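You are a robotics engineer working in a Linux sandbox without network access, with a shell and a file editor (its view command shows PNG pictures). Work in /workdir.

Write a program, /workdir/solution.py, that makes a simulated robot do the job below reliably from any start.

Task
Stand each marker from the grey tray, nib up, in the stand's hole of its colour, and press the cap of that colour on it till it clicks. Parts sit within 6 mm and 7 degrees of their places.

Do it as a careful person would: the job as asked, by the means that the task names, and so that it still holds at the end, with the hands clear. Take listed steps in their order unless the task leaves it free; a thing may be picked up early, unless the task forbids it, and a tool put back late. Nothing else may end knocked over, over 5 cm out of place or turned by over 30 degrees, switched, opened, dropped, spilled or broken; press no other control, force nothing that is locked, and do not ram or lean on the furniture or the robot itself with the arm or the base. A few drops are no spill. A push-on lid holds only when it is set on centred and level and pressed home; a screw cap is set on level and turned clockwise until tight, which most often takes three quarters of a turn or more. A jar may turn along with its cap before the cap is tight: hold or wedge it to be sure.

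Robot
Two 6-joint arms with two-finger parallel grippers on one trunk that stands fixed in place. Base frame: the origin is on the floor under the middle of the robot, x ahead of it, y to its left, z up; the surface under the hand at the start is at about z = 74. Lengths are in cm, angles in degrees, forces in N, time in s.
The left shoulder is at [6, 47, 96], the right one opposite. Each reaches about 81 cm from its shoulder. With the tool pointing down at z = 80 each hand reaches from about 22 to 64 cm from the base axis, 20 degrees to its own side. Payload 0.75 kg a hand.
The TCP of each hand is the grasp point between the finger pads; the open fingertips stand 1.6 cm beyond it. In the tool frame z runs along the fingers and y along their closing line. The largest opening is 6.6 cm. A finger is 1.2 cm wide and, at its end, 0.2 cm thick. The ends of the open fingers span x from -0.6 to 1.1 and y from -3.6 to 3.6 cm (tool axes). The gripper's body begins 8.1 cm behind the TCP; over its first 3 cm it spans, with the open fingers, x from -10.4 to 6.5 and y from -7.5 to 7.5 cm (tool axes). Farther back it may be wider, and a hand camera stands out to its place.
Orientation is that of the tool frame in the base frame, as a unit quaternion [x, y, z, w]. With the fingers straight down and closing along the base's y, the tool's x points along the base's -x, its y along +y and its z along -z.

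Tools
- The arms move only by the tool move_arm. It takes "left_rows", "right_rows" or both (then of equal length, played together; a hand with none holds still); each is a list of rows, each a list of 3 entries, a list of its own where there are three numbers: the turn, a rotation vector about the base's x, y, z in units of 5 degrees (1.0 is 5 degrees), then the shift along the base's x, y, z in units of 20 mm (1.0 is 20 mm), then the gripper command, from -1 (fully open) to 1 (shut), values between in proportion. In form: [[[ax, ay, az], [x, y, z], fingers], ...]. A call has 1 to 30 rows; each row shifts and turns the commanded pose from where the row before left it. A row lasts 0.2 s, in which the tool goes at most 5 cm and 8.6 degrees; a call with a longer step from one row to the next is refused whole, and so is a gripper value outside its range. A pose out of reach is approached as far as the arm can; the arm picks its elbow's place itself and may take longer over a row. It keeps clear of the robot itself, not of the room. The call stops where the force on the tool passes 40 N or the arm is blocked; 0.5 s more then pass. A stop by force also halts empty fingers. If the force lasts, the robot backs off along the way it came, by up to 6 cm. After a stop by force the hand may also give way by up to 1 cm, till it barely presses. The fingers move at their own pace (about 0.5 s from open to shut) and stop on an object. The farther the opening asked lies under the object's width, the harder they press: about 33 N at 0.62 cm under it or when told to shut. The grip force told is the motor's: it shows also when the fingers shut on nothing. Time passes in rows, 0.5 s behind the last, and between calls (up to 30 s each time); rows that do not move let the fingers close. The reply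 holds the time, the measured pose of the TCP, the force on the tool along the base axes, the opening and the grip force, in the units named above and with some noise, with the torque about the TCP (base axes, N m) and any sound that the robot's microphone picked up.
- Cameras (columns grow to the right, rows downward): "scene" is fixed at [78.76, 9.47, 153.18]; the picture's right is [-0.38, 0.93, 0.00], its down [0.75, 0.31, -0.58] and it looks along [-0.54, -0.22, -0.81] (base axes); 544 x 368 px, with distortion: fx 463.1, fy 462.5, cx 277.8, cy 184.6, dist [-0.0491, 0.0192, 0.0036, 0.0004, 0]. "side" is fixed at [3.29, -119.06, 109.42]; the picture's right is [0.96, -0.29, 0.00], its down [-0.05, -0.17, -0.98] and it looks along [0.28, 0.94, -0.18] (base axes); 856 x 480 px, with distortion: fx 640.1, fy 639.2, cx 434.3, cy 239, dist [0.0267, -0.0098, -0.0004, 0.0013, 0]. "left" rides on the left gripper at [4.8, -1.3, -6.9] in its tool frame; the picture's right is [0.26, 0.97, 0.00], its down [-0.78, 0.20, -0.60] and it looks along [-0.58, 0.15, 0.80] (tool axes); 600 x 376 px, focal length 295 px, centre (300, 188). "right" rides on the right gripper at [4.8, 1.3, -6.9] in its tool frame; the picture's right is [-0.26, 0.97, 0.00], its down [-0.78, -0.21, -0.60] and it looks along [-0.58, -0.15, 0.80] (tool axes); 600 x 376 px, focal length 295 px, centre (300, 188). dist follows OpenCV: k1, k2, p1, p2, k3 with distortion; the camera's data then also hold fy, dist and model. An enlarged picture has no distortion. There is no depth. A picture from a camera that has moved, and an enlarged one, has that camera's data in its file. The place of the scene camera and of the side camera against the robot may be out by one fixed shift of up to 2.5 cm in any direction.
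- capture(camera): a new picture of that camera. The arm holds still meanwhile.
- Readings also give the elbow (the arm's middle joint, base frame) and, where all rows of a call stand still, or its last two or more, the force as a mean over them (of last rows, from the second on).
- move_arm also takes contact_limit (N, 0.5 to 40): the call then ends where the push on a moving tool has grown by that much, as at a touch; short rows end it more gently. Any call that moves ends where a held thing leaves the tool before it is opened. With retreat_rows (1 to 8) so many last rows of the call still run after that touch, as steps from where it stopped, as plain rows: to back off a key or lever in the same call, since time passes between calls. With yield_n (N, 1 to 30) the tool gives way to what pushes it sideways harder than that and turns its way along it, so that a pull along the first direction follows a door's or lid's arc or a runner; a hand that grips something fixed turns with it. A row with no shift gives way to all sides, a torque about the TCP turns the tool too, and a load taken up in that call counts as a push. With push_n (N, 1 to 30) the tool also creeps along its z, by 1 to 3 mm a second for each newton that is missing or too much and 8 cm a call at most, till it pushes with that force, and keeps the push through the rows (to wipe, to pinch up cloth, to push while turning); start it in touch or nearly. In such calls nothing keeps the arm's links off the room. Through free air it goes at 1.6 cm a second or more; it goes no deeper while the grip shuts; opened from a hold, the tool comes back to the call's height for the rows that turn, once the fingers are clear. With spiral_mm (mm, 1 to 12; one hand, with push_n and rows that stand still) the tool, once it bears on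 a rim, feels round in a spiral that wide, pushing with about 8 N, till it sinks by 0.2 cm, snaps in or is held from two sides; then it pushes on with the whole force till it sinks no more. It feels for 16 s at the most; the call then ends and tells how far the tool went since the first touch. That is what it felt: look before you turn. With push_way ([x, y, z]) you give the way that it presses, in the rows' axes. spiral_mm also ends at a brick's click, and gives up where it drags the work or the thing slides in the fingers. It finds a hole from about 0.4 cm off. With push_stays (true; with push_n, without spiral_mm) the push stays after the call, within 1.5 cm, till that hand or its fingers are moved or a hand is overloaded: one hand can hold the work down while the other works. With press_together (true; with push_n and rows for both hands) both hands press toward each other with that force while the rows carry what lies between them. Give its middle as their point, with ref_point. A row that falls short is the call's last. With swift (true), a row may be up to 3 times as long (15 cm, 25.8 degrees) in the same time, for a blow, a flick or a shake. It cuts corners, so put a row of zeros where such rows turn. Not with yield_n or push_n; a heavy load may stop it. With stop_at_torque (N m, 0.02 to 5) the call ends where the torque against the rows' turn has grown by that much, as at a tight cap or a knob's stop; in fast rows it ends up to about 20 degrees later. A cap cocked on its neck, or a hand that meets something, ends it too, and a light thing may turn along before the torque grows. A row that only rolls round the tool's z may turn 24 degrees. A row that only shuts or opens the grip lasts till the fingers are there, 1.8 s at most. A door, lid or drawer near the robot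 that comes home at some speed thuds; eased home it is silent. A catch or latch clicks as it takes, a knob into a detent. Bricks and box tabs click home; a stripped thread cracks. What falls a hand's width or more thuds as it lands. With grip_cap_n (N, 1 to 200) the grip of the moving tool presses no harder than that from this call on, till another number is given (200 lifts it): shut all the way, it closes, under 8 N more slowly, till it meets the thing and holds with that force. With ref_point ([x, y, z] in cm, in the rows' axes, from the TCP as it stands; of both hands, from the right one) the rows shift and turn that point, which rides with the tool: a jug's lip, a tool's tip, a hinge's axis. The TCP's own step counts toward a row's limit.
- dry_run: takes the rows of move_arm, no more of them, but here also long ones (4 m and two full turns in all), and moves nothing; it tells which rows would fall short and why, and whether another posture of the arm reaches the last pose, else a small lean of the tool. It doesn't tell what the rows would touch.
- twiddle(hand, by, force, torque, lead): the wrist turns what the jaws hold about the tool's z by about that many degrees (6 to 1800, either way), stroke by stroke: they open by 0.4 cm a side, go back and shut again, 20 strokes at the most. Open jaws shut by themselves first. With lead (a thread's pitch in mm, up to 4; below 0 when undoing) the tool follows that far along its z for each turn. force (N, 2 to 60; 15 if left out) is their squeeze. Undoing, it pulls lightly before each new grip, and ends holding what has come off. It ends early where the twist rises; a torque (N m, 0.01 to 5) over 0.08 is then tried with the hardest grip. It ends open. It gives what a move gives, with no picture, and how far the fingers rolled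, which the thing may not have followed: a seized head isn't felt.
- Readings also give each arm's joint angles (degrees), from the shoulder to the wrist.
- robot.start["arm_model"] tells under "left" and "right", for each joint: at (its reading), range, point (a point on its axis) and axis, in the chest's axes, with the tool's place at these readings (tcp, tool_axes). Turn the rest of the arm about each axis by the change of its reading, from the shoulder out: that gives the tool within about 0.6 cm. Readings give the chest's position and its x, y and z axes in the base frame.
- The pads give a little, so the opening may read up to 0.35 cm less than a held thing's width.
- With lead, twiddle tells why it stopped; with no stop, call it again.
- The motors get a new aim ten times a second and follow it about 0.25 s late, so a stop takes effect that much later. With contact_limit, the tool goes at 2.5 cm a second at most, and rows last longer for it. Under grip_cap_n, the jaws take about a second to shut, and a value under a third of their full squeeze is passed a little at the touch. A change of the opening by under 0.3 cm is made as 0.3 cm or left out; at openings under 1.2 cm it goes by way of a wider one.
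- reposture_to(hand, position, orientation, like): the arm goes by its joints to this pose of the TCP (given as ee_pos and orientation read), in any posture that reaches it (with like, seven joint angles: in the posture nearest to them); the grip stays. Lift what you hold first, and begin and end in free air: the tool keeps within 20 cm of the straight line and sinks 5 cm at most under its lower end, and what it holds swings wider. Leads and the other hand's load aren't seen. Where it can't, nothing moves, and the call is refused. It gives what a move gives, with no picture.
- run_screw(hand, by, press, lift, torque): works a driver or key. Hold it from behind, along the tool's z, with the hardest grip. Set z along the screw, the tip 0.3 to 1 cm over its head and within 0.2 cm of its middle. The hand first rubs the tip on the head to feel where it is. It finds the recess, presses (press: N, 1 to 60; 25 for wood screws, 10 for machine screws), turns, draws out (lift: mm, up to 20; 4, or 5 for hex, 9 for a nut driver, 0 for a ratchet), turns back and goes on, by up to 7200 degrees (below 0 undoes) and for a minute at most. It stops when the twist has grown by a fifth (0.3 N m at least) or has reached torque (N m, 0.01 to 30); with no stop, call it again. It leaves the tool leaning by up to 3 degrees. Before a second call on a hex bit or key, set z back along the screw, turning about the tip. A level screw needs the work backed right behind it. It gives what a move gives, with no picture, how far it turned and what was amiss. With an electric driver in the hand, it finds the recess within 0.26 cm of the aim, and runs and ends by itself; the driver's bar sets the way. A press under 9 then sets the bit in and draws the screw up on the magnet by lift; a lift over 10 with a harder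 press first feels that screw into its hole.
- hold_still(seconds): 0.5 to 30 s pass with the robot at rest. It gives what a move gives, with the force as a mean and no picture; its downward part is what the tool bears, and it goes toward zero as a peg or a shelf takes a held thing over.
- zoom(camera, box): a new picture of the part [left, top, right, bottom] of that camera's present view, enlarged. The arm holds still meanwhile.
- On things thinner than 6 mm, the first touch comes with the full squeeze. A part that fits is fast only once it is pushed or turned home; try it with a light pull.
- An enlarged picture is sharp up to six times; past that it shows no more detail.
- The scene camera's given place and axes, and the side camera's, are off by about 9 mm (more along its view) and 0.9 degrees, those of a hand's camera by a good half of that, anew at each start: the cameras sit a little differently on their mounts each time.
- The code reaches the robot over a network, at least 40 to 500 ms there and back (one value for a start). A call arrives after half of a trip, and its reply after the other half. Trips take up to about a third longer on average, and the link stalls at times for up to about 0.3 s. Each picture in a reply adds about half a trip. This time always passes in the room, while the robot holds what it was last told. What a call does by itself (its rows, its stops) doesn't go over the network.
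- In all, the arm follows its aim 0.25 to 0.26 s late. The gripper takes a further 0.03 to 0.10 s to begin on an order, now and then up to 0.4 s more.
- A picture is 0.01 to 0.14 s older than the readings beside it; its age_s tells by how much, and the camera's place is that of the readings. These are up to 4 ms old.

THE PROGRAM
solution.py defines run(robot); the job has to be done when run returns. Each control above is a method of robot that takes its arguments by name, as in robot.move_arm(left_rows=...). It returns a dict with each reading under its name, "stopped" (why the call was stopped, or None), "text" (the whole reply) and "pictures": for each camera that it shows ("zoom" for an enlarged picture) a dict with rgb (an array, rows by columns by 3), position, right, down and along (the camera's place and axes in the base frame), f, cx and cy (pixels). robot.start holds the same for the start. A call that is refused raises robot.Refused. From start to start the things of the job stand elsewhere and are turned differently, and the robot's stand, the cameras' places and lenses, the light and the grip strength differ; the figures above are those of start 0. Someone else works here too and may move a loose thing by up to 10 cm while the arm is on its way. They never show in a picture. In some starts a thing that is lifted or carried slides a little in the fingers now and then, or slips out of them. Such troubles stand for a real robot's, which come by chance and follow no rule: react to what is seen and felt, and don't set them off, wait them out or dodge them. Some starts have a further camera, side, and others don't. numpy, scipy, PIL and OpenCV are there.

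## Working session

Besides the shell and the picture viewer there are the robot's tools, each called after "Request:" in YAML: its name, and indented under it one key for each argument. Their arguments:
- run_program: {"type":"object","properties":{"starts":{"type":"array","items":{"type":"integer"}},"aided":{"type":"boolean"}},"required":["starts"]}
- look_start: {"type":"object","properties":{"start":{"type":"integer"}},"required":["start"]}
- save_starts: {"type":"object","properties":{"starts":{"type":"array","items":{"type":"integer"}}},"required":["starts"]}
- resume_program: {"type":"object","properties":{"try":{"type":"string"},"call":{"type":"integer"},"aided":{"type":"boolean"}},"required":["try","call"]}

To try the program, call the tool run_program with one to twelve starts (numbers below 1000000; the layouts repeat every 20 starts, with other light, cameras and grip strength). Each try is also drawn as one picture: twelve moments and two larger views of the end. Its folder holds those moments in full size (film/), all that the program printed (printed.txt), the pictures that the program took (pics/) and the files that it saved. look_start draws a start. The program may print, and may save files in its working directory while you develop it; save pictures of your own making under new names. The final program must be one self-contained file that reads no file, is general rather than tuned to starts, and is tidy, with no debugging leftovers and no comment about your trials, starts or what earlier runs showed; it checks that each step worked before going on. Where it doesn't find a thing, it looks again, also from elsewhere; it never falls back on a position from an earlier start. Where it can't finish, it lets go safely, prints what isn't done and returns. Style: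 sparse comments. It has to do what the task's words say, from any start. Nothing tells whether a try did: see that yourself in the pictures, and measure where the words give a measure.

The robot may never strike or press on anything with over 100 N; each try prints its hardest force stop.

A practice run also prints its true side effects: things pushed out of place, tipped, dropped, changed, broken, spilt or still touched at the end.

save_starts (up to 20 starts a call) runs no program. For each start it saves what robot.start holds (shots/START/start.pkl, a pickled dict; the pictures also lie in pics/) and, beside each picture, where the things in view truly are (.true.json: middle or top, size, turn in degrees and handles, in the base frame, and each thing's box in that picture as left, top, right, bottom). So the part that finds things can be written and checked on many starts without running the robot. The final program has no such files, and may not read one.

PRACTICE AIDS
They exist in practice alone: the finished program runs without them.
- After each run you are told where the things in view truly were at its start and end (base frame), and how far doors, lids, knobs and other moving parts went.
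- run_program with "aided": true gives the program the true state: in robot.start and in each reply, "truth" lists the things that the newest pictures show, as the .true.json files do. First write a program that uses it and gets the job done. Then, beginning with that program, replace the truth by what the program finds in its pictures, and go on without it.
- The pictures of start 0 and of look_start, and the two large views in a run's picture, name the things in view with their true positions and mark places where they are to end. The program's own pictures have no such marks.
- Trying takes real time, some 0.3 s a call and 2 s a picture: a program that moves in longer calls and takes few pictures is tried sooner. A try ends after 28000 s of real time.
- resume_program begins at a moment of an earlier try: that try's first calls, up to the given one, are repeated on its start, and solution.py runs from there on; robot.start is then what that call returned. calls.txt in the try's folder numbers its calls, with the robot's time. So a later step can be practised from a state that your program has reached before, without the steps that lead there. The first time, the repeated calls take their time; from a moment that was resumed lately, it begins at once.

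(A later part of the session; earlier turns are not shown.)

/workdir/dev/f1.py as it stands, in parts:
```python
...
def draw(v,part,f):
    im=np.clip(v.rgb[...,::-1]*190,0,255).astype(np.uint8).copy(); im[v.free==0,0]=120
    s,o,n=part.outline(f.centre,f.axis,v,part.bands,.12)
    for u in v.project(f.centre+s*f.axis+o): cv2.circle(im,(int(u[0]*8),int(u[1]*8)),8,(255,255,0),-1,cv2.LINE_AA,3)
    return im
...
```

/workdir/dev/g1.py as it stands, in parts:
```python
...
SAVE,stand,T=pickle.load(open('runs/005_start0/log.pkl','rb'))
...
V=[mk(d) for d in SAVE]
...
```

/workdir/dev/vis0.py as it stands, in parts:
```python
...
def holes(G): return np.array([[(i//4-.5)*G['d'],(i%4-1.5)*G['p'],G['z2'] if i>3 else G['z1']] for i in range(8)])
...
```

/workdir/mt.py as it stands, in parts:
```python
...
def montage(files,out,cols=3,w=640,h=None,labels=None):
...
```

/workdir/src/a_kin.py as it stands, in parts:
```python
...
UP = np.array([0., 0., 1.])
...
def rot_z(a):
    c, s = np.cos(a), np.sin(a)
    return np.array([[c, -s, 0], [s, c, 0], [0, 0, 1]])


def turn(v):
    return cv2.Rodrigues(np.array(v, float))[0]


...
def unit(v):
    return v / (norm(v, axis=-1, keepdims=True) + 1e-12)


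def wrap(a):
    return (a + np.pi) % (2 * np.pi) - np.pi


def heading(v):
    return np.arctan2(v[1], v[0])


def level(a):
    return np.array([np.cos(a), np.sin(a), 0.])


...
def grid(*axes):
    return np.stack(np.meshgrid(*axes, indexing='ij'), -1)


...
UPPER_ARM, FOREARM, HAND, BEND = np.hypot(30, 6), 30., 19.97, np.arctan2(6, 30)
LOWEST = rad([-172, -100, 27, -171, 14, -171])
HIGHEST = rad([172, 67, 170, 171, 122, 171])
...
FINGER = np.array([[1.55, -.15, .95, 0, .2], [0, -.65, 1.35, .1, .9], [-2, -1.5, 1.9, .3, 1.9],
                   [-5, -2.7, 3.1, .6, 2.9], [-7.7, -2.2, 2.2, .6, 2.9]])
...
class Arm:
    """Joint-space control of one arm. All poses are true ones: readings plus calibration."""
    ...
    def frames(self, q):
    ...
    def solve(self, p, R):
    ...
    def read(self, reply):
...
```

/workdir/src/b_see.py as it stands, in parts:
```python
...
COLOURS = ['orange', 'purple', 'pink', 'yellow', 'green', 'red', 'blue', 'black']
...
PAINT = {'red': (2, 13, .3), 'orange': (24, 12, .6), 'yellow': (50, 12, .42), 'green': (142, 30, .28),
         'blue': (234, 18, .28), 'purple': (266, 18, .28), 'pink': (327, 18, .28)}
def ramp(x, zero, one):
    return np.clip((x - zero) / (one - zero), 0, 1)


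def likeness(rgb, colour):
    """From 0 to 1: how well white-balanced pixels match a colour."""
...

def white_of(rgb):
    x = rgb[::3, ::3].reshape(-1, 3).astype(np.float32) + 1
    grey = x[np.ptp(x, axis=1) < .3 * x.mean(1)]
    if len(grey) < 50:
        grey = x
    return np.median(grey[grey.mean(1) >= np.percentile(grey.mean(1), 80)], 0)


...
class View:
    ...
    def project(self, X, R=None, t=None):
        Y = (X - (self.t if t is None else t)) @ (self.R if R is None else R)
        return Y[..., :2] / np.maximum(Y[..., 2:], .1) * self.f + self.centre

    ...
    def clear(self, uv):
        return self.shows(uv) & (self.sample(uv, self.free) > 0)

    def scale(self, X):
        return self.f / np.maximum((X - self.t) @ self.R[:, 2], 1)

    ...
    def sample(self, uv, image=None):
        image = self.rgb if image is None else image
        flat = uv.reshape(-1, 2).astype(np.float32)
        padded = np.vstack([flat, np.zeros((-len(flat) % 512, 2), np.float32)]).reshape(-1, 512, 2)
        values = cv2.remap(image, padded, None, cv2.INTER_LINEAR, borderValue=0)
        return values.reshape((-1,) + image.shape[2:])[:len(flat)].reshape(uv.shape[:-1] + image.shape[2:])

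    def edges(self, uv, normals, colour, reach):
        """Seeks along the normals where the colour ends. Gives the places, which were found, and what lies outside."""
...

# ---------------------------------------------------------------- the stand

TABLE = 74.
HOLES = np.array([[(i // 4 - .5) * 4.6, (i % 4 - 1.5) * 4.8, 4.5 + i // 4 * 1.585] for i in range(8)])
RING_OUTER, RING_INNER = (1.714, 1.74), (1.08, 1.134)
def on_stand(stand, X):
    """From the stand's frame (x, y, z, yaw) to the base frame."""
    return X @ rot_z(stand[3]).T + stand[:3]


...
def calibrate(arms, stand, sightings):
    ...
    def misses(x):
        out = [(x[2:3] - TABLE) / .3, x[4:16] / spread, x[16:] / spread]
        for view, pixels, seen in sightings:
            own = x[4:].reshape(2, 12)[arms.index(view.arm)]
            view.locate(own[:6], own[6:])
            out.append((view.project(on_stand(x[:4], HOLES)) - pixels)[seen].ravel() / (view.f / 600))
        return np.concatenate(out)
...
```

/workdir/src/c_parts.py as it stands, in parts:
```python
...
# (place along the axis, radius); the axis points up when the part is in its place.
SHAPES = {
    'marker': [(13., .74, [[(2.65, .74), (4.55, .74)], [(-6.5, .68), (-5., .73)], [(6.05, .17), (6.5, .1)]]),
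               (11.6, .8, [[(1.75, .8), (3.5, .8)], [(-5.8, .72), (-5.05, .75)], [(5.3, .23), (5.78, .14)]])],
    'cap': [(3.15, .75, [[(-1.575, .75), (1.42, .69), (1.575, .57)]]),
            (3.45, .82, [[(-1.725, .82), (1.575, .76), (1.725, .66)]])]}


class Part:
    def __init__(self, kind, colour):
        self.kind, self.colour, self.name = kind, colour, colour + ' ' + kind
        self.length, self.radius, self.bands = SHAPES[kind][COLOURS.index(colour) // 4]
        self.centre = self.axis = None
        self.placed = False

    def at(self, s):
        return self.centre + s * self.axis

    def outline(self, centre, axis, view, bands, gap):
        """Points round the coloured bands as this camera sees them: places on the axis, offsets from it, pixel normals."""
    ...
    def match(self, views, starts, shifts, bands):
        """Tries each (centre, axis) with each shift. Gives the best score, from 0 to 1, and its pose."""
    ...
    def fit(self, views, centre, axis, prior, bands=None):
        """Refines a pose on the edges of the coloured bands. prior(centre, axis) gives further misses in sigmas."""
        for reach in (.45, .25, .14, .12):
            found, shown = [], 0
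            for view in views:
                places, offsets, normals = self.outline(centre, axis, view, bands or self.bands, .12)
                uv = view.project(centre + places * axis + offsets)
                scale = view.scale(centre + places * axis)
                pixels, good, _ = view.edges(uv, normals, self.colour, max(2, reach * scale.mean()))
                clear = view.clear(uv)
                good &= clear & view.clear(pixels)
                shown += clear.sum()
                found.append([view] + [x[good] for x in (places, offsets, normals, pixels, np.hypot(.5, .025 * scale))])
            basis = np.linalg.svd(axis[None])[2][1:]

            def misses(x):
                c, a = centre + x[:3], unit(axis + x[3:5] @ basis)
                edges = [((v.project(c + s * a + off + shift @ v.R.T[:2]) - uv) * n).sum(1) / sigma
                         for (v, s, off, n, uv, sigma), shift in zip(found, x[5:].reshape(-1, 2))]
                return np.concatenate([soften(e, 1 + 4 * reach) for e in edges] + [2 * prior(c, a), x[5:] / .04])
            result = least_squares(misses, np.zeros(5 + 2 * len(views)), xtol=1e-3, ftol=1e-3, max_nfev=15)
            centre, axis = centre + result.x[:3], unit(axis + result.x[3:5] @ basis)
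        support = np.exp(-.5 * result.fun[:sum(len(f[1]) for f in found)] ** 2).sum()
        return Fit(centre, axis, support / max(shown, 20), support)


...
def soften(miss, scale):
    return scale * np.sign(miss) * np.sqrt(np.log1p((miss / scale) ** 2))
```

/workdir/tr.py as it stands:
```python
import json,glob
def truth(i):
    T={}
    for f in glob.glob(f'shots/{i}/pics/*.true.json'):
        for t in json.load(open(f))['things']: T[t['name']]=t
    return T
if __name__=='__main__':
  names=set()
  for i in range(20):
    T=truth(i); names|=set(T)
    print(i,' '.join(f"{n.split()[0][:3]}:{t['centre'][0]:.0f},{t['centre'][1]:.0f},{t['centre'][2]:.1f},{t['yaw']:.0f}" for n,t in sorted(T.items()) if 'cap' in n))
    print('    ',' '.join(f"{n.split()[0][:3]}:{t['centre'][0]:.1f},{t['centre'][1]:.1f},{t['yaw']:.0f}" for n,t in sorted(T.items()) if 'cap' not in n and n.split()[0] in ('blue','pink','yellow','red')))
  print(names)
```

View /workdir/view/a.png

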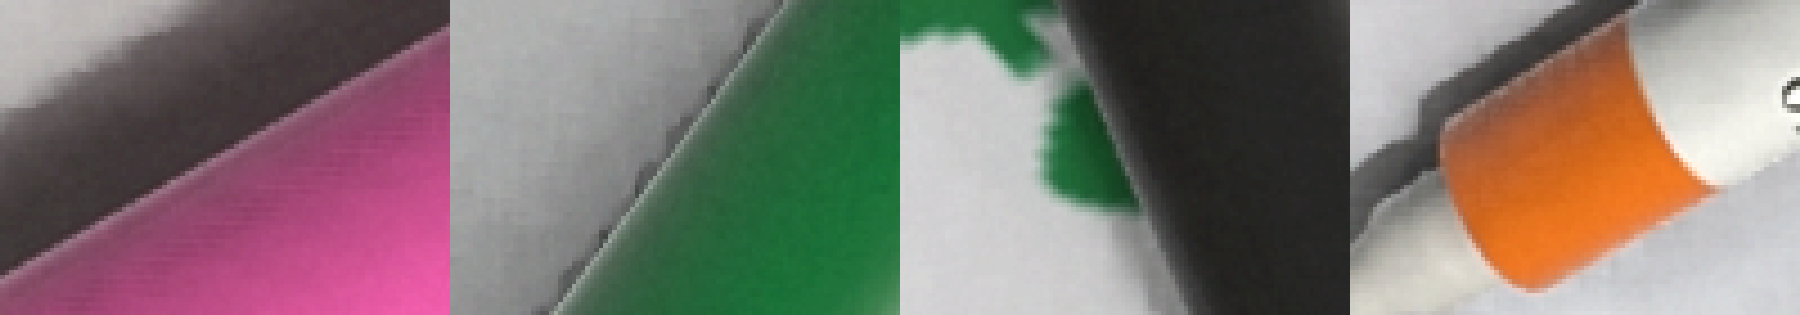

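```bash
cd /workdir && python3 - <<'E'
s=open('/workdir/src/b_see.py').read()
s=s.replace('''def white_of(rgb):''','''def strength(rgb, colour):
    """Like likeness, but without thresholds, so that it falls most steeply at a glossy part's very rim."""
    hsv = cv2.cvtColor(rgb.reshape(-1, 1, 3), cv2.COLOR_RGB2HSV).reshape(rgb.shape)
    h, s, v = hsv[..., 0], hsv[..., 1], hsv[..., 2]
    if colour == 'black':
        return ramp(np.log(v + .1), .1, -1.8) * ramp(s * v, .2, .06)
    hue, spread, _ = PAINT[colour]
    return ramp(np.abs((h - hue + 180) % 360 - 180), 1.6 * spread, .8 * spread) * s * v / (v + .05)


def white_of(rgb):''')
s=s.replace('''

# ---------------------------------------------------------------- the stand''','''
    def rims(self, uv, normals, colour, reach, inset):
        """Seeks along the normals where a part of that colour ends. Gives the places and which were found."""
        span, depth = int(2 * reach) + 1, int(2 * inset) + 2
        steps = np.arange(-span - depth - 6, span + 7) * .5
        lines = self.sample(uv[:, None] + normals[:, None] * steps[:, None])
        kernel = np.float32([[.3, .7, 1, 1, .6, 0, -.6, -1, -1, -.7, -.3]]) / 3.6
        drop = cv2.filter2D(strength(lines, colour), -1, kernel)[:, depth + 6:-6]
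        inside = likeness(lines, colour)[:, 6:-depth - 6]
        score = drop * inside * (1 - .3 * np.linspace(-1, 1, 2 * span + 1) ** 2)
        score[:, 1:-1] *= (drop[:, 1:-1] >= drop[:, :-2]) & (drop[:, 1:-1] >= drop[:, 2:])
        rows, best = np.arange(len(uv)), score[:, 1:-1].argmax(1) + 1
        before, peak, after = (drop[rows, best + i] for i in (-1, 0, 1))
        fine = np.clip(.5 * (after - before) / (2 * peak - before - after + 1e-6), -.5, .5)
        return uv + normals * .5 * (best - span + fine)[:, None], score[rows, best] > .06


# ---------------------------------------------------------------- the stand''')
open('/workdir/src/b_see.py','w').write(s)
s=open('/workdir/src/c_parts.py').read()
s=s.replace("pixels, good, _ = view.edges(uv, normals, self.colour, max(2, reach * scale.mean()))","pixels, good = view.rims(uv, normals, self.colour, max(2, reach * scale.mean()), .14 * scale.mean())")
s=s.replace("for reach in (.45, .25, .14, .12):","for reach in (.5, .4, .25, .14, .12):").replace("soften(e, 1 + 4 * reach)","soften(e, 1 + 30 * reach ** 2)")
open('/workdir/src/c_parts.py','w').write(s)
E
cat > dev/f3.py <<'E'
exec(open('dev/f1.py').read().split("if __name__=='__main__':\n  ims")[0])
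ims=[]
for idx in ((18,19),(20,21),(32,33),(22,23),(24,25),(26,27)):
    vs=[V[i] for i in idx]; v=vs[0]
    w=v.tag.split(); part=Part(w[-1],w[0]); t=T[v.tag]; c=np.array(t['centre']); a=level(rad(t['yaw']+(90 if w[-1]=='marker' else 0)))
    f=part.fit(vs,c+[0,0,.2],a,lambda C,A:np.r_[(C[2]-c[2])/5,A[2]/.3])
    print(idx,v.tag,f.centre-c,round(deg(wrap(heading(f.axis)-heading(a))),1),round(deg(f.axis[2]),1),round(f.quality,2))
    # residuals in cm per outline piece
    for v in vs:
        out=[]
        for b in part.bands:
            s,o,n=part.outline(f.centre,f.axis,v,[b],.08); X=f.centre+s*f.axis+o; uv=v.project(X); sc=v.scale(X)
            px,g=v.rims(uv,n,part.colour,.35*sc.mean(),.14*sc.mean()); g&=v.clear(uv); r=((px-uv)*n).sum(1)/sc; s=s[:,0]
            side=(s>b[0][0]+1e-6)&(s<b[-1][0]-1e-6); mid=(b[0][0]+b[-1][0])/2
            m=lambda k: round(float(np.median(r[k&g])),3) if (k&g).any() else None
            out.append((m(s==b[0][0]),m(side&(s<mid)),m(side&(s>mid)),m(s==b[-1][0])))
        print('   ',out)
        ims.append(draw(v,part,f))
montage([ims[i] for i in (0,1,3,7,9,11)],'view/a.png',3,600,376)
E
python3 dev/f3.py
```

```text
(18, 19) orange sketch marker [-0.13 -0.05 -0.5 ] -0.2 -0.0 0.43
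    [(0.023, -0.005, -0.01, -0.032), (None, None, 0.051, -0.026), (-0.201, None, 0.041, 0.136)]
    [(-0.053, None, None, 0.041), (-0.002, 0.063, 0.054, 0.134), (None, None, None, None)]
(20, 21) green whiteboard marker [-0.08  0.12 -0.39] -3.4 -4.3 0.34
    [(0.039, -0.004, -0.007, -0.089), (None, None, -0.016, -0.047), (-0.285, None, 0.223, 0.251)]
    [(-0.116, None, None, 0.017), (-0.036, -0.009, 0.01, 0.091), (None, None, None, None)]
(32, 33) purple sketch marker [ 0.02  0.05 -0.55] 0.1 -1.0 0.43
    [(0.032, -0.018, -0.018, -0.037), (None, 0.019, 0.016, -0.043), (-0.237, None, 0.051, 0.093)]
    [(-0.071, -0.305, None, 0.049), (-0.026, -0.013, -0.013, 0.099), (None, None, None, None)]
(22, 23) black cap [-0.15 -0.04  0.15] -0.7 5.3 0.89
    [(-0.09, -0.001, -0.015, 0.085)]
    [(0.1, 0.009, 0.01, -0.104)]
(24, 25) pink cap [-0.05  0.1  -0.08] 5.1 -5.4 0.5
    [(0.01, -0.003, -0.005, -0.085)]
    [(-0.024, 0.027, 0.03, -0.028)]
(26, 27) red cap [ 0.02  0.16 -0.25] -2.5 -2.5 0.39
    [(0.083, -0.005, -0.109, -0.094)]
    [(-0.123, -0.096, 0.04, 0.066)]
```

View /workdir/view/a.png

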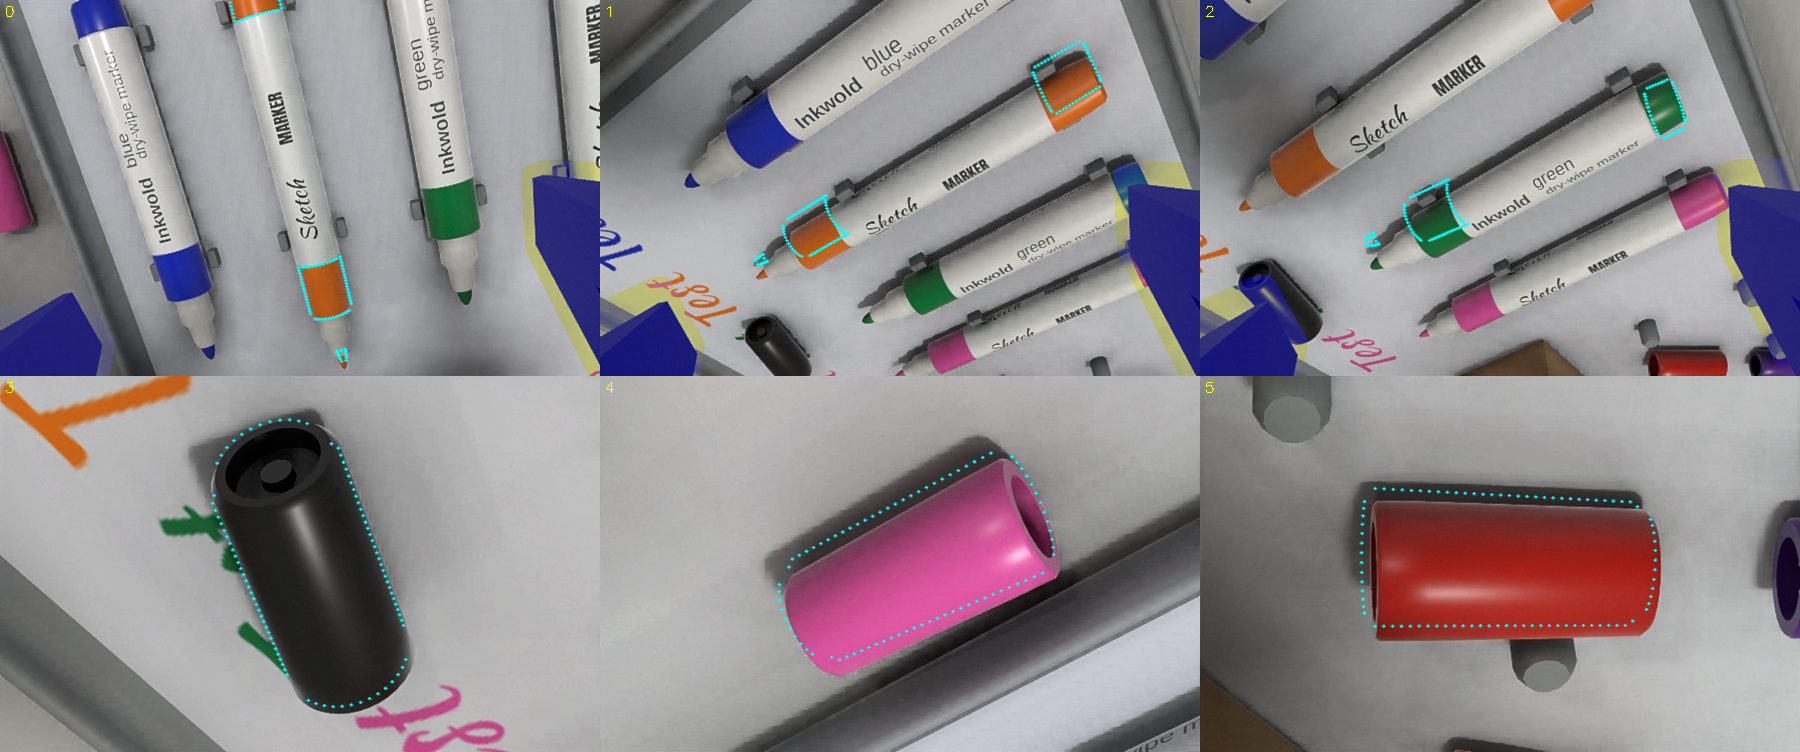

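```bash
cd /workdir && cat > dev/f4.py <<'E'
exec(open('dev/f1.py').read().split("if __name__=='__main__':\n  ims")[0])
def bundle(kind,k,obs,fixed=()):
    bands=[np.array(b) for b in SHAPES[kind][k][2]]
    poses={}
    for name,idx in obs:
        t=T[name]; c=np.array(t['centre'])+[0,0,.2]; a=level(rad(t['yaw']+(90 if kind=='marker' else 0)))
        for i in idx:
            part=Part(kind,name.split()[0]); z=c[2]
            sc,c0,a0=part.match([V[i]],[(c,rot_z(rad(d))@a) for d in (-2,0,2)],grid(*[np.arange(-.6,.61,.1)]*2,[0]).reshape(-1,3),part.bands[:2])
            poses[name,i]=(c0-c0.mean()*0,a0)
    shift={key:np.zeros(3) for key in poses}
    P={name:[np.array(T[name]['centre'])+[0,0,.2],poses[name,idx[0]][1]] for name,idx in obs}
    for key in poses: shift[key]=poses[key][0]-P[key[0]][0]
    for it,reach in enumerate((.35,.3,.2,.15,.12,.12)):
        F=[]
        for (name,i) in poses:
            part=Part(kind,name.split()[0]); v=V[i]; c,a=P[name]; c=c+shift[name,i]
            for bi,b in enumerate(bands):
                s,o,n=part.outline(c,a,v,[b],.08); X=c+s*a+o; uv=v.project(X); sc=v.scale(X)
                px,g=v.rims(uv,n,part.colour,max(2,reach*sc.mean()),.14*sc.mean()); g&=v.clear(uv)
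                u=np.interp(s[:,0],b[:,0],np.arange(len(b)))
                F.append((name,i,bi,u[g],unit(o[g]),n[g],px[g],sc[g]))
        names=list(P); keys=list(poses); nb=sum(b.size for b in bands)
        def unpack(x):
            B=[];j=0
            for b in bands: B.append(b+x[j:j+b.size].reshape(b.shape)); j+=b.size
            Q={n:(P[n][0]+x[j+6*m:j+6*m+3],unit(P[n][1]+x[j+6*m+3:j+6*m+6])) for m,n in enumerate(names)}; j+=6*len(names)
            return B,Q,{key:shift[key]+x[j+3*m:j+3*m+3] for m,key in enumerate(keys)}
        def res(x):
            B,Q,S=unpack(x); out=[x[:nb]/.3,x[nb:]/3]
            for name,i,bi,u,o,n,px,sc in F:
                b=B[bi]; s=np.interp(u,np.arange(len(b)),b[:,0]); r=np.interp(u,np.arange(len(b)),b[:,1]); c,a=Q[name]
                out.append(soften(((V[i].project(c+S[name,i]+s[:,None]*a+r[:,None]*o)-px)*n).sum(1)/sc/.02,1+30*reach**2))
            out+=[S[key]/.04 for key in keys]+[[Q[n][1][2]/.01] for n in names]
            out.append([(B[-1][-1,0]+(B[1] if kind=='marker' else B[0])[0,0])/.001])
            return np.concatenate(out)
        r=least_squares(res,np.zeros(nb+6*len(names)+3*len(keys)),max_nfev=20); bands,Q,shift=unpack(r.x); P={n:list(Q[n]) for n in Q}
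    print(kind,k,[b.round(3).tolist() for b in bands],np.median(abs(r.fun)).round(2))
    for n in P: print('  ',n,P[n][0]-T[n]['centre'],round(deg(heading(P[n][1]))-T[n]['yaw'],1),[shift[k_].round(2).tolist() for k_ in shift if k_[0]==n])
bundle('marker',0,[('orange sketch marker',(18,19,20,21)),('purple sketch marker',(32,33)),('pink sketch marker',(20,21))])
bundle('marker',1,[('green whiteboard marker',(18,19,20,21)),('blue whiteboard marker',(18,19)),('red whiteboard marker',(32,33)),('black whiteboard marker',(32,33))])
bundle('cap',0,[('pink cap',(24,25))])
bundle('cap',1,[('black cap',(22,23)),('red cap',(26,27))])
E
python3 dev/f4.py
```

```text
marker 0 [[[2.491, 0.709], [4.321, 0.705]], [[-6.484, 0.66], [-4.909, 0.75]], [[6.011, 0.197], [6.484, 0.077]]] 0.39
   orange sketch marker [-0.15  0.01  0.18] 89.8 [[-0.01, -0.02, 0.01], [0.01, 0.0, 0.0], [-0.03, 0.03, -0.01], [0.02, -0.01, -0.0]]
   purple sketch marker [-0.01 -0.04  0.12] 90.0 [[-0.01, -0.0, 0.01], [0.01, 0.0, -0.01]]
   pink sketch marker [-0.13  0.03  0.19] 89.9 [[-0.01, 0.0, -0.01], [0.01, -0.0, 0.01]]
marker 1 [[[1.706, 0.785], [3.311, 0.772]], [[-5.746, 0.706], [-4.897, 0.746]], [[5.278, 0.285], [5.746, 0.111]]] 0.38
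   green whiteboard marker [-0.15  0.04  0.19] 89.8 [[0.01, -0.02, -0.05], [0.02, 0.01, -0.0], [-0.04, 0.0, 0.02], [0.01, -0.0, 0.02]]
   blue whiteboard marker [-0.2  -0.01  0.27] 89.8 [[0.0, -0.0, -0.02], [-0.0, 0.0, 0.02]]
   red whiteboard marker [-0.07  0.01  0.25] 89.9 [[0.03, -0.03, -0.03], [-0.03, 0.03, 0.03]]
   black whiteboard marker [-0.05 -0.06  0.19] 90.2 [[-0.0, -0.01, -0.01], [0.0, 0.01, 0.01]]
cap 0 [[[-1.562, 0.76], [1.479, 0.687], [1.562, 0.413]]] 0.39
   pink cap [-0.14 -0.02  0.25] 3.2 [[0.01, 0.02, -0.06], [-0.01, -0.02, 0.06]]
cap 1 [[[-1.703, 0.813], [1.653, 0.752], [1.703, 0.527]]] 0.31
   black cap [-0.18 -0.04  0.3 ] -0.1 [[0.02, 0.03, 0.03], [-0.02, -0.03, -0.03]]
   red cap [-0.1   0.04  0.08] 0.0 [[0.02, -0.03, -0.05], [-0.02, 0.03, 0.05]]
```

```bash
cd /workdir && python3 - <<'E'
s=open('/workdir/src/c_parts.py').read()
a=s.index("SHAPES = {"); b=s.index("class Part")
s=s[:a]+'''SHAPES = {
    'marker': [(13., .72, [[(2.49, .71), (4.32, .71)], [(-6.49, .66), (-4.91, .74)], [(6.01, .19), (6.49, .08)]]),
               (11.54, .79, [[(1.71, .78), (3.31, .78)], [(-5.75, .71), (-4.9, .75)], [(5.28, .27), (5.75, .11)]])],
    'cap': [(3.12, .73, [[(-1.56, .755), (1.42, .685), (1.56, .55)]]),
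            (3.4, .79, [[(-1.7, .815), (1.58, .755), (1.7, .64)]])]}


'''+s[b:]
open('/workdir/src/c_parts.py','w').write(s)
s=open('/workdir/src/b_see.py').read()
s=s.replace("TABLE = 74.\n","# The stand's frame lies on the tray's floor, under the middle of the holes.\nFLOOR = 74.4\n").replace("(x[2:3] - TABLE)","(x[2:3] - FLOOR)")
open('/workdir/src/b_see.py','w').write(s)
E
cat > src/d_plan.py <<'E'


# ---------------------------------------------------------------- planning

HOLE_DEPTH, TRAY_FLOOR = 4., .4
TRAY = np.array([[-15.6, -30.65], [5.55, -30.65], [5.55, 30.65], [-15.6, 30.65]])
PEGS = grid([-8.6, -13.2], HOLES[:4, 1], [0]).reshape(-1, 3)
CRADLES = grid([-5.65, -12.85], [-27.5, -23, -18.5, -14, 14, 18.5, 23, 27.5], [.2]).reshape(-1, 3)
# The two tiers, the tray, the table, and the room behind the tray, where other things stand.
BLOCKS = np.array([[[-4.6, -9.7, -1], [4.7, 9.7, HOLES[0, 2]]], [[0, -9.7, -1], [4.7, 9.7, HOLES[4, 2]]],
                   [[-16, -31, -9], [6, 31, -.4]], [[-19.7, -99, -9], [99, 99, -.8]],
                   [[8.5, -99, -9], [99, 99, 2]], [[12.5, -99, -9], [99, 99, 11]], [[19, -99, -9], [99, 99, 24]]])
PLATFORM = np.array([[[-40, -99, 0], [17, 99, 83.5]]])
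PAD_X, TIP = .4, FINGER[0, 0]

# A part's middle and axis in the tool frame, and the opening with which the fingers pass round it.
Hold = namedtuple('Hold', 'centre axis opening')
Move = namedtuple('Move', 'cost arm hold p R')


def shell(low, high, step=1.7):
    X = grid(*[np.linspace(a, b, int((b - a) / step) + 2) for a, b in zip(low, high)]).reshape(-1, 3)
    return X[(np.isclose(X, low) | np.isclose(X, high)).any(1)]


def finger_points():
    heights = np.r_[np.arange(TIP, -2, -.35), np.arange(-2.4, -7.5, -.7)]
    sections = np.array([np.interp(-heights, -FINGER[:, 0], column) for column in FINGER.T]).T
    return np.array([(x, side * y, z) for z, x0, x1, y0, y1 in sections for side in (1, -1)
                     for x in np.linspace(x0, x1, 4 if z > -1 else 6) for y in (y0 + 1e-3, y1)])


FINGER_POINTS = finger_points()
PALM_POINTS = np.vstack([shell([-3.3, -7.6, -10.3], [3.3, 7.6, -7.7]), shell([4.3, -2.6, -9.6], [6.6, 2.6, -7.2]),
                         shell([-11.6, -3.2, -15], [-4, 3.2, -9.7], 2.2)])


def hand_spheres(arm, q, opening, part=None, hold=None):
    """Centres and radii of spheres that stand for the hand, the forearm and what is held."""
    p, R, _, pivots = arm.frames(q)
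    fingers = FINGER_POINTS + np.sign(FINGER_POINTS) * [0, opening / 2, 0]
    groups = [(p + fingers @ R.T, 0), (p + PALM_POINTS @ R.T, .6), (np.linspace(p - 13 * R[:, 2], pivots[3], 4), 4.2),
              (np.linspace(pivots[3], pivots[2], 10), 3.8)]
    if part:
        along = np.linspace(-1, 1, 12)[:, None] * (part.length / 2 - part.radius / 2)
        groups.append((p + (hold.centre + along * hold.axis) @ R.T, part.radius))
    return np.vstack([X for X, _ in groups]), np.concatenate([np.full(len(X), r) for X, r in groups])


def arm_rods(arm):
    p, R, _, pivots = arm.frames(arm.q)
    w = arm.width / 2
    hand = [([PAD_X, s * (w + .3), .6], [0, s * (w + 1.2), -3], 1.2) for s in (1, -1)]
    hand += [([0, -w - .5, -5], [0, w + .5, -5], 3.2), ([0, -5.5, -9], [0, 5.5, -9], 3.8),
             ([5.2, 0, -8.5], [0, 0, -10], 2.4), ([-8.5, 0, -12.5], [0, 0, -13], 4.5), ([0, 0, -13], [0, 0, -HAND], 4.2)]
    if arm.held:
        part, hold = arm.held
        hand.append(rod_of(part, hold.centre, hold.axis))
    return [(p + R @ a, p + R @ b, r) for a, b, r in hand] + [(pivots[3], pivots[2], 4), (pivots[2], pivots[0], 5)]


def rod_of(part, centre, axis):
    half = axis * (part.length / 2 - .55 * part.radius)
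    return centre - half, centre + half, part.radius


def box_gaps(X, boxes):
    d = np.maximum(boxes[:, 0] - X[:, None], X[:, None] - boxes[:, 1])
    return (np.sqrt((np.maximum(d, 0) ** 2).sum(2)) + np.minimum(d.max(2), 0)).min(1)


class Room:
    """Distances to the stand, the tray and a list of rods (end, end, radius)."""

    def __init__(self, stand, rods):
        rim = np.c_[TRAY, [.2] * 4]
        fixed = [(a, b, .48) for a, b in zip(rim, np.roll(rim, 1, 0))] + [(p, p + .75 * UP, .44) for p in PEGS]
        fixed += [(p + [-.15, y, 0], p + [.15, y, .2], .25) for p in CRADLES for y in (-1, 1)]
        rods = [(on_stand(stand, a), on_stand(stand, b), r) for a, b, r in fixed] + rods
        self.stand = stand
        self.starts, ends, self.radii = (np.array(x) for x in zip(*rods))
        self.spans = ends - self.starts

    def gaps(self, X):
        along = X @ self.spans.T - (self.starts * self.spans).sum(1)
        lengths = (self.spans ** 2).sum(1)
        t = np.clip(along / lengths, 0, 1)
        square = (X ** 2).sum(1)[:, None] - 2 * X @ self.starts.T + (self.starts ** 2).sum(1) + t * (t * lengths - 2 * along)
        rods = (np.sqrt(np.abs(square)) - self.radii).min(1)
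        return np.minimum(rods, np.minimum(box_gaps(self.local(X), BLOCKS), box_gaps(X, PLATFORM)))

    def local(self, X):
        return (X - self.stand[:3]) @ rot_z(self.stand[3])

    def floor(self, X):
        x = self.local(X)[:2]
        return self.stand[2] - (0 if (x > TRAY[0]).all() and (x < TRAY[2]).all() else TRAY_FLOOR)

    def clearance(self, arm, q, opening, *held):
        X, radii = hand_spheres(arm, q, opening, *held)
        return (self.gaps(X) - radii).min()


def is_lying(axis):
    return abs(axis[2]) < .7


def tool_pose(hold, centre, axis, spin):
    """The tool's pose that puts a held part there. spin turns the hand about the part's axis."""
    def frame(a, towards):
        n = unit(towards - (towards @ a) * a)
        return np.array([a, n, np.cross(a, n)]).T
    R = turn(axis * spin) @ frame(axis, -UP if is_lying(axis) else level(0)) @ frame(hold.axis, UP).T
    return centre - R @ hold.centre, R


def side_holds(part, axis):
    """Holds across the part, as (cost, hold, spins). tilt is the tool's pitch once the part stands upright."""
    places = [6.5 - part.length / 2] if part.kind == 'marker' else [0, -.45, .45, -.9, .9]
    lying = is_lying(axis)
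    for tilt, flip, place, lean, slack in itertools.product(
            rad([-10, 0, 10, 20, 30, 42] if lying else [30, 45, 60]), (1, -1), places,
            rad([0, 10] if lying else [0]), (.55, .3)):
        opening = 2 * (part.radius + slack)
        depth = (part.radius - .12 - .55 * abs(np.sin(tilt)) - (opening / 2 + .2) * lean) / np.cos(tilt) if lying else .9
        a = np.array([-flip * np.cos(tilt), 0, -np.sin(tilt)])
        cost = (abs(tilt - rad(20 if lying else 45)) * 2 + (flip < 0) * .7 + .8 * (place - places[0]) ** 2 + 5 * lean
                + (.55 - slack) * 3 + 8 * max(0, .42 - depth))
        spins = ([lean, -lean] if lean else [0]) if lying else rad(np.arange(0, 360, 15))
        if depth > .2:
            yield cost, Hold(np.array([PAD_X, 0, TIP - depth]) - place * a, a, opening), spins


def end_holds(part):
    """Holds from end to end, to draw a cap out of a tight spot."""
    for tilt, flip, shift, slack in itertools.product(rad([0, 14, 28, 40]), (1, -1), (0, -.25, .25), (.55, .3)):
        depth = (part.radius - .12 - .55 * np.sin(tilt)) / np.cos(tilt)
        hold = Hold(np.array([PAD_X + shift, 0, TIP - depth]), np.array([0., flip, 0]), part.length + 2 * slack)
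        yield 1 + tilt + 2 * abs(shift) + (.55 - slack) * 3, hold, [tilt, -tilt] if tilt else [0]


def best_move(room, arm, hold, centre, axis, spins, lift, least=.12):
    """The cheapest of these ways to have the open hand round a part there, or None."""
    best = None
    for spin in spins:
        p, R = tool_pose(hold, centre, axis, spin)
        q = arm.solve(p, R)
        above = q is not None and arm.solve(p + lift * UP, R)
        if q is None or above is None:
            continue
        margin = min((q - LOWEST).min(), (HIGHEST - q).min(), (above - LOWEST).min())
        cost = 5 * max(0, .25 - margin)
        if best and cost >= best.cost:
            continue
        gap = room.clearance(arm, q, hold.opening)
        cost += 4 * max(0, .7 - gap) ** 2 + 6 * max(0, .25 - gap)
        if gap > least and (not best or cost < best.cost) and room.clearance(arm, (3 * q + above) / 4, hold.opening) > least:
            best = Move(cost, arm, hold, p, R)
    return best


def plan_pick(room, arms, part, centre, axis, holds, then, least=.12):
    """The cheapest pick for which then(arm, hold) knows how to go on, or None."""
    best = None
    for cost, hold, spins in sorted(holds, key=lambda h: h[0]):
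        for arm in arms:
            if best and cost >= best.cost:
                return best
            move = best_move(room, arm, hold, centre, axis, spins, 4, least)
            if move and (not best or cost + move.cost < best.cost):
                onward = then(arm, hold)
                if onward and (not best or cost + move.cost + onward.cost < best.cost):
                    best = move._replace(cost=cost + move.cost + onward.cost)
    return best


def plan_place(room, arm, part, hold, centre):
    """How to bring a held part upright to that place. A marker may be let go before it is right down."""
    moves = []
    for short in (0, 1, 1.8) if part.kind == 'marker' else (0,):
        move = best_move(room, arm, hold._replace(opening=2 * part.radius + .8), centre + short * UP, UP,
                         -arm.side * rad([15, 25, 5, 35, -5, 45, -15, 55, 65, 80]), HOLE_DEPTH + 1.5 - short, .25)
        if move:
            moves.append(move._replace(cost=move.cost + .4 * short))
            if move.cost < .3:
                break
    return min(moves, key=lambda m: m.cost, default=None)
E
cat > dev/pl1.py <<'E'
import sys,time; sys.path.insert(0,'.')
exec(''.join(open(f'src/{f}.py').read() for f in('a_kin','b_see','c_parts','d_plan')))
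from tr import truth
np.set_printoptions(precision=1,suppress=True,linewidth=190)
def mkarm(n):
    a=Arm.__new__(Arm); a.name=n; a.side=1 if n=='left' else -1; a.shoulder=np.array([6.,47.*a.side,96.]); a.offset=np.zeros(6); return a
arms=[mkarm('left'),mkarm('right')]
def layout(i):
    T=truth(i); b,r=[np.array(T[n]['centre']) for n in('blue whiteboard marker','red whiteboard marker')]
    yaw=heading(r-b)-np.pi/2; c=(b+r)/2+8.1*level(yaw); stand=np.r_[c[:2],74.38,yaw]; P={}
    for n,t in T.items():
        w=n.split(); p=Part(w[-1],w[0]); p.centre=np.array(t['centre']); p.axis=level(rad(t['yaw']+(90 if w[-1]=='marker' else 0))) if t['tilt']>45 else UP.copy(); P[p.kind,p.colour]=p
    return stand,P
def describe(m):
    h=m.hold
    return f"{m.arm.name[0]}{m.cost:.1f}/"+('end' if abs(h.axis[1])>.5 else f"{deg(np.arcsin(-h.axis[2])):.0f}{'f' if h.axis[0]>0 else ''}")
if __name__=='__main__':
  for i in range(20):
    stand,P=layout(i); t0=time.time(); out=[]
    for c in ['red','blue','green','black','purple','pink','orange','yellow']:
        for k in('marker','cap'):
            if (k,c) not in P: out.append('?'); continue
            p=P[k,c]; mk=P['marker',c]
            goal=on_stand(stand,HOLES[COLOURS.index(c)])+UP*(p.length/2-HOLE_DEPTH) if k=='marker' else mk.at(mk.bands[0][1][0]+p.length/2)
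            room=Room(stand,[rod_of(o,o.centre,o.axis) for o in P.values() if o is not p])
            room2=Room(stand,[rod_of(o,o.centre,o.axis) for o in P.values() if o.colour!=c or (o.kind=='cap' and k=='marker')])
            m=plan_pick(room,arms,p,p.centre,p.axis,list(side_holds(p,p.axis)),lambda a,h:plan_place(room2,a,p,h,goal))
            if m: out.append((c[:3]+' ' if k=='marker' else '')+describe(m))
            else:
                m=plan_pick(room,arms,p,p.centre,p.axis,list(side_holds(p,p.axis))+list(end_holds(p)),lambda a,h:Move(0,0,0,0,0),-.2)
                out.append('STAGE('+(describe(m) if m else 'NONE')+')')
            p.centre,p.axis=goal,UP
    print(i,stand[:2],round(time.time()-t0),' '.join(out),flush=True)
E
python3 dev/pl1.py
```

```text
0 [49.6 -6.5] 2 red l0.8/20 r1.7/10 blu r0.1/20 r3.9/20 gre r0.1/20 l5.3/20 bla l0.4/10 r0.1/20 pur l0.4/20 r1.4/20 pin r0.1/20 r1.8/20 ora r0.1/20 r3.7/20 yel l0.9/10 STAGE(r3.1/end)
1 [54.6 -1.5] 1 red l0.6/20 STAGE(l2.8/end) blu r0.5/20 r2.3/20 gre r0.4/10 l1.0/20 bla l0.5/10 r0.4/20 pur l0.6/20 r1.4/20 pin r1.1/20 l0.9/20 ora r0.1/20 STAGE(l1.4/end) yel l1.0/10 r0.1/20
2 [54.6 -6.5] 2 red l1.7/20 r1.2/20 blu r0.1/20 STAGE(r1.3/end) gre r0.1/20 STAGE(r2.3/end) bla l1.3/10 r1.9/10f pur l1.5/10 r3.0/0 pin r0.5/20 STAGE(r2.1/end) ora r0.1/20 STAGE(l4.6/end) yel l2.1/0 r4.1/0
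3 [49.5 -7.6] 1 red l1.3/20 r0.5/10 blu r0.1/20 l0.3/20 gre r0.1/20 l1.4/20 bla l1.1/10 r4.2/10 pur l1.4/10 r0.8/20f pin r0.2/20 l0.8/20 ora r0.1/20 l0.4/20 yel l1.6/10 l0.1/20
4 [54.6 -1.5] 2 red l0.6/20 STAGE(r2.2/end) blu r0.5/20 l3.1/10f gre r0.4/10 l1.2/20 bla l0.5/10 l1.4/20 pur l0.6/20 l3.3/-10 pin r0.9/10 l1.1/0 ora r0.1/20 r3.4/-10 yel l1.0/10 STAGE(r1.6/end)
5 [44.6 -6.5] 3 red l0.4/20 r2.6/20 blu r0.1/20 STAGE(r3.6/end) gre r0.1/20 STAGE(r1.7/end) bla l0.1/20 r0.3/20 pur l0.1/20 l3.6/30f pin r0.1/20 STAGE(l1.3/end) ora r0.1/20 r1.2/-10 yel l0.4/20 STAGE(r1.6/end)
6 [54.6 -6.5] 3 red l1.7/20 r3.2/0 blu r0.1/20 STAGE(l3.2/end) gre r0.1/20 STAGE(l0.1/20) bla l1.3/10 r1.4/30f pur l1.5/10 l0.5/20 pin r0.5/20 STAGE(r3.1/end) ora r0.1/20 STAGE(r4.5/-10f) yel l2.1/0 STAGE(r2.5/end)
7 [49.6  8.5] 3 red l0.1/20 STAGE(r5.9/0) blu r1.5/20 l2.2/20 gre r0.5/10 l1.3/0 bla l0.1/20 STAGE(r2.0/end) pur l0.1/20 l4.1/10 pin r2.6/10 l2.0/-10 ora r0.3/20 STAGE(l6.3/0) yel l0.1/20 STAGE(r3.1/end)
8 [49.6 -6.5] 2 red l0.8/20 l0.8/20 blu r0.1/20 l3.0/-10 gre r0.1/20 r1.7/-10 bla l0.4/10 STAGE(r5.7/0) pur l0.4/20 r1.7/20 pin r0.1/20 r0.3/20 ora r0.1/20 l5.6/20 yel l0.9/10 r4.7/10
9 [44.6 -1.5] 2 red l0.1/20 r2.4/0 blu r0.1/20 STAGE(l1.7/end) gre r0.1/20 l0.3/20 bla l0.1/20 l0.0/45 pur l0.1/20 r4.3/10f pin r0.1/20 l1.0/10 ora r0.1/20 l6.3/-10 yel l0.1/20 l3.4/0
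10 [49.5  2.6] 2 red l0.1/20 STAGE(r5.3/20) blu r0.3/20 r0.4/20 gre r0.4/10 STAGE(NONE) bla l0.0/20 r0.4/20 pur l0.0/20 STAGE(l5.4/20) pin r0.9/10 l0.9/10 ora r0.4/10 l0.6/10 yel l0.2/20 r3.0/30
11 [49.6 -6.5] 2 red l0.8/20 r3.7/30 blu r0.1/20 r1.0/0 gre r0.1/20 STAGE(r2.0/end) bla l0.4/10 r1.6/20 pur l0.4/20 r0.9/20 pin r0.1/20 STAGE(r2.7/end) ora r0.1/20 l0.9/20 yel l0.9/10 l1.3/20
12 [49.6 -1.5] 1 red l0.1/20 l2.5/0 blu r0.1/20 l0.8/0 gre r0.1/20 r2.6/-10 bla l0.1/20 l0.4/20 pur l0.1/20 l2.6/10 pin r0.2/20 l0.3/20 ora r0.1/20 l1.9/30 yel l0.5/10 r3.9/10
13 [49.6  3.5] 1 red l0.1/20 r1.7/0 blu r0.6/20 l1.6/10 gre r0.2/20 l0.1/45 bla l0.1/20 r2.3/20f pur l0.1/20 l4.4/-10 pin r1.0/20 r5.0/10 ora r0.1/20 STAGE(r2.0/end) yel l0.1/20 r0.3/20
14 [44.6 -1.5] 3 red l0.1/20 l2.1/0 blu r0.1/20 STAGE(r4.4/10) gre r0.1/20 STAGE(r1.8/end) bla l0.1/20 r2.3/20 pur l0.1/20 STAGE(r3.8/-10f) STAGE(r1.5/end) r5.5/10f ora r0.1/20 STAGE(l2.3/end) yel l0.1/20 l1.0/20f
15 [49.6 -6.5] 2 red l0.8/20 STAGE(r2.5/end) blu r0.1/20 r3.0/0 gre r0.1/20 r4.0/10 bla l0.4/10 r2.1/20 pur l0.4/20 r2.4/20 pin r0.1/20 r3.9/0 ora r0.1/20 l5.4/0 yel l0.9/10 r0.1/20
16 [44.6 -1.5] 3 red l0.1/20 STAGE(r1.1/end) blu r0.1/20 r0.1/20 gre r0.1/20 r4.0/10f bla l0.1/20 STAGE(l4.2/end) pur l0.1/20 r0.0/45 pin r0.1/20 STAGE(r1.1/end) ora r0.1/20 STAGE(r3.1/end) yel l0.1/20 r2.5/10
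17 [49.6  3.5] 2 red l0.1/20 l2.9/10 blu r0.6/20 STAGE(l1.2/end) gre r0.2/20 l3.3/0 bla l0.1/20 r1.1/20 pur l0.1/20 r0.6/10 pin r1.0/20 r0.1/45 ora r0.1/20 r3.9/0 yel l0.1/20 STAGE(l2.0/end)
18 [49.6 -1.5] 2 red l0.1/20 STAGE(r1.1/end) blu r0.1/20 r0.6/10 gre r0.1/20 l1.1/20f bla l0.1/20 r3.4/0 pur l0.1/20 r4.0/42 pin r0.2/20 l2.7/0 ora r0.1/20 STAGE(l3.1/end) yel l0.5/10 r2.8/0f
19 [44.6 -6.5] 2 red l0.4/20 STAGE(r2.4/end) blu r0.1/20 r4.1/10 gre r0.1/20 l4.0/10 bla l0.1/20 r2.7/0 pur l0.1/20 r3.8/30 pin r0.1/20 r4.2/-10 ora r0.1/20 l0.5/20 yel l0.4/20 r0.5/10
```

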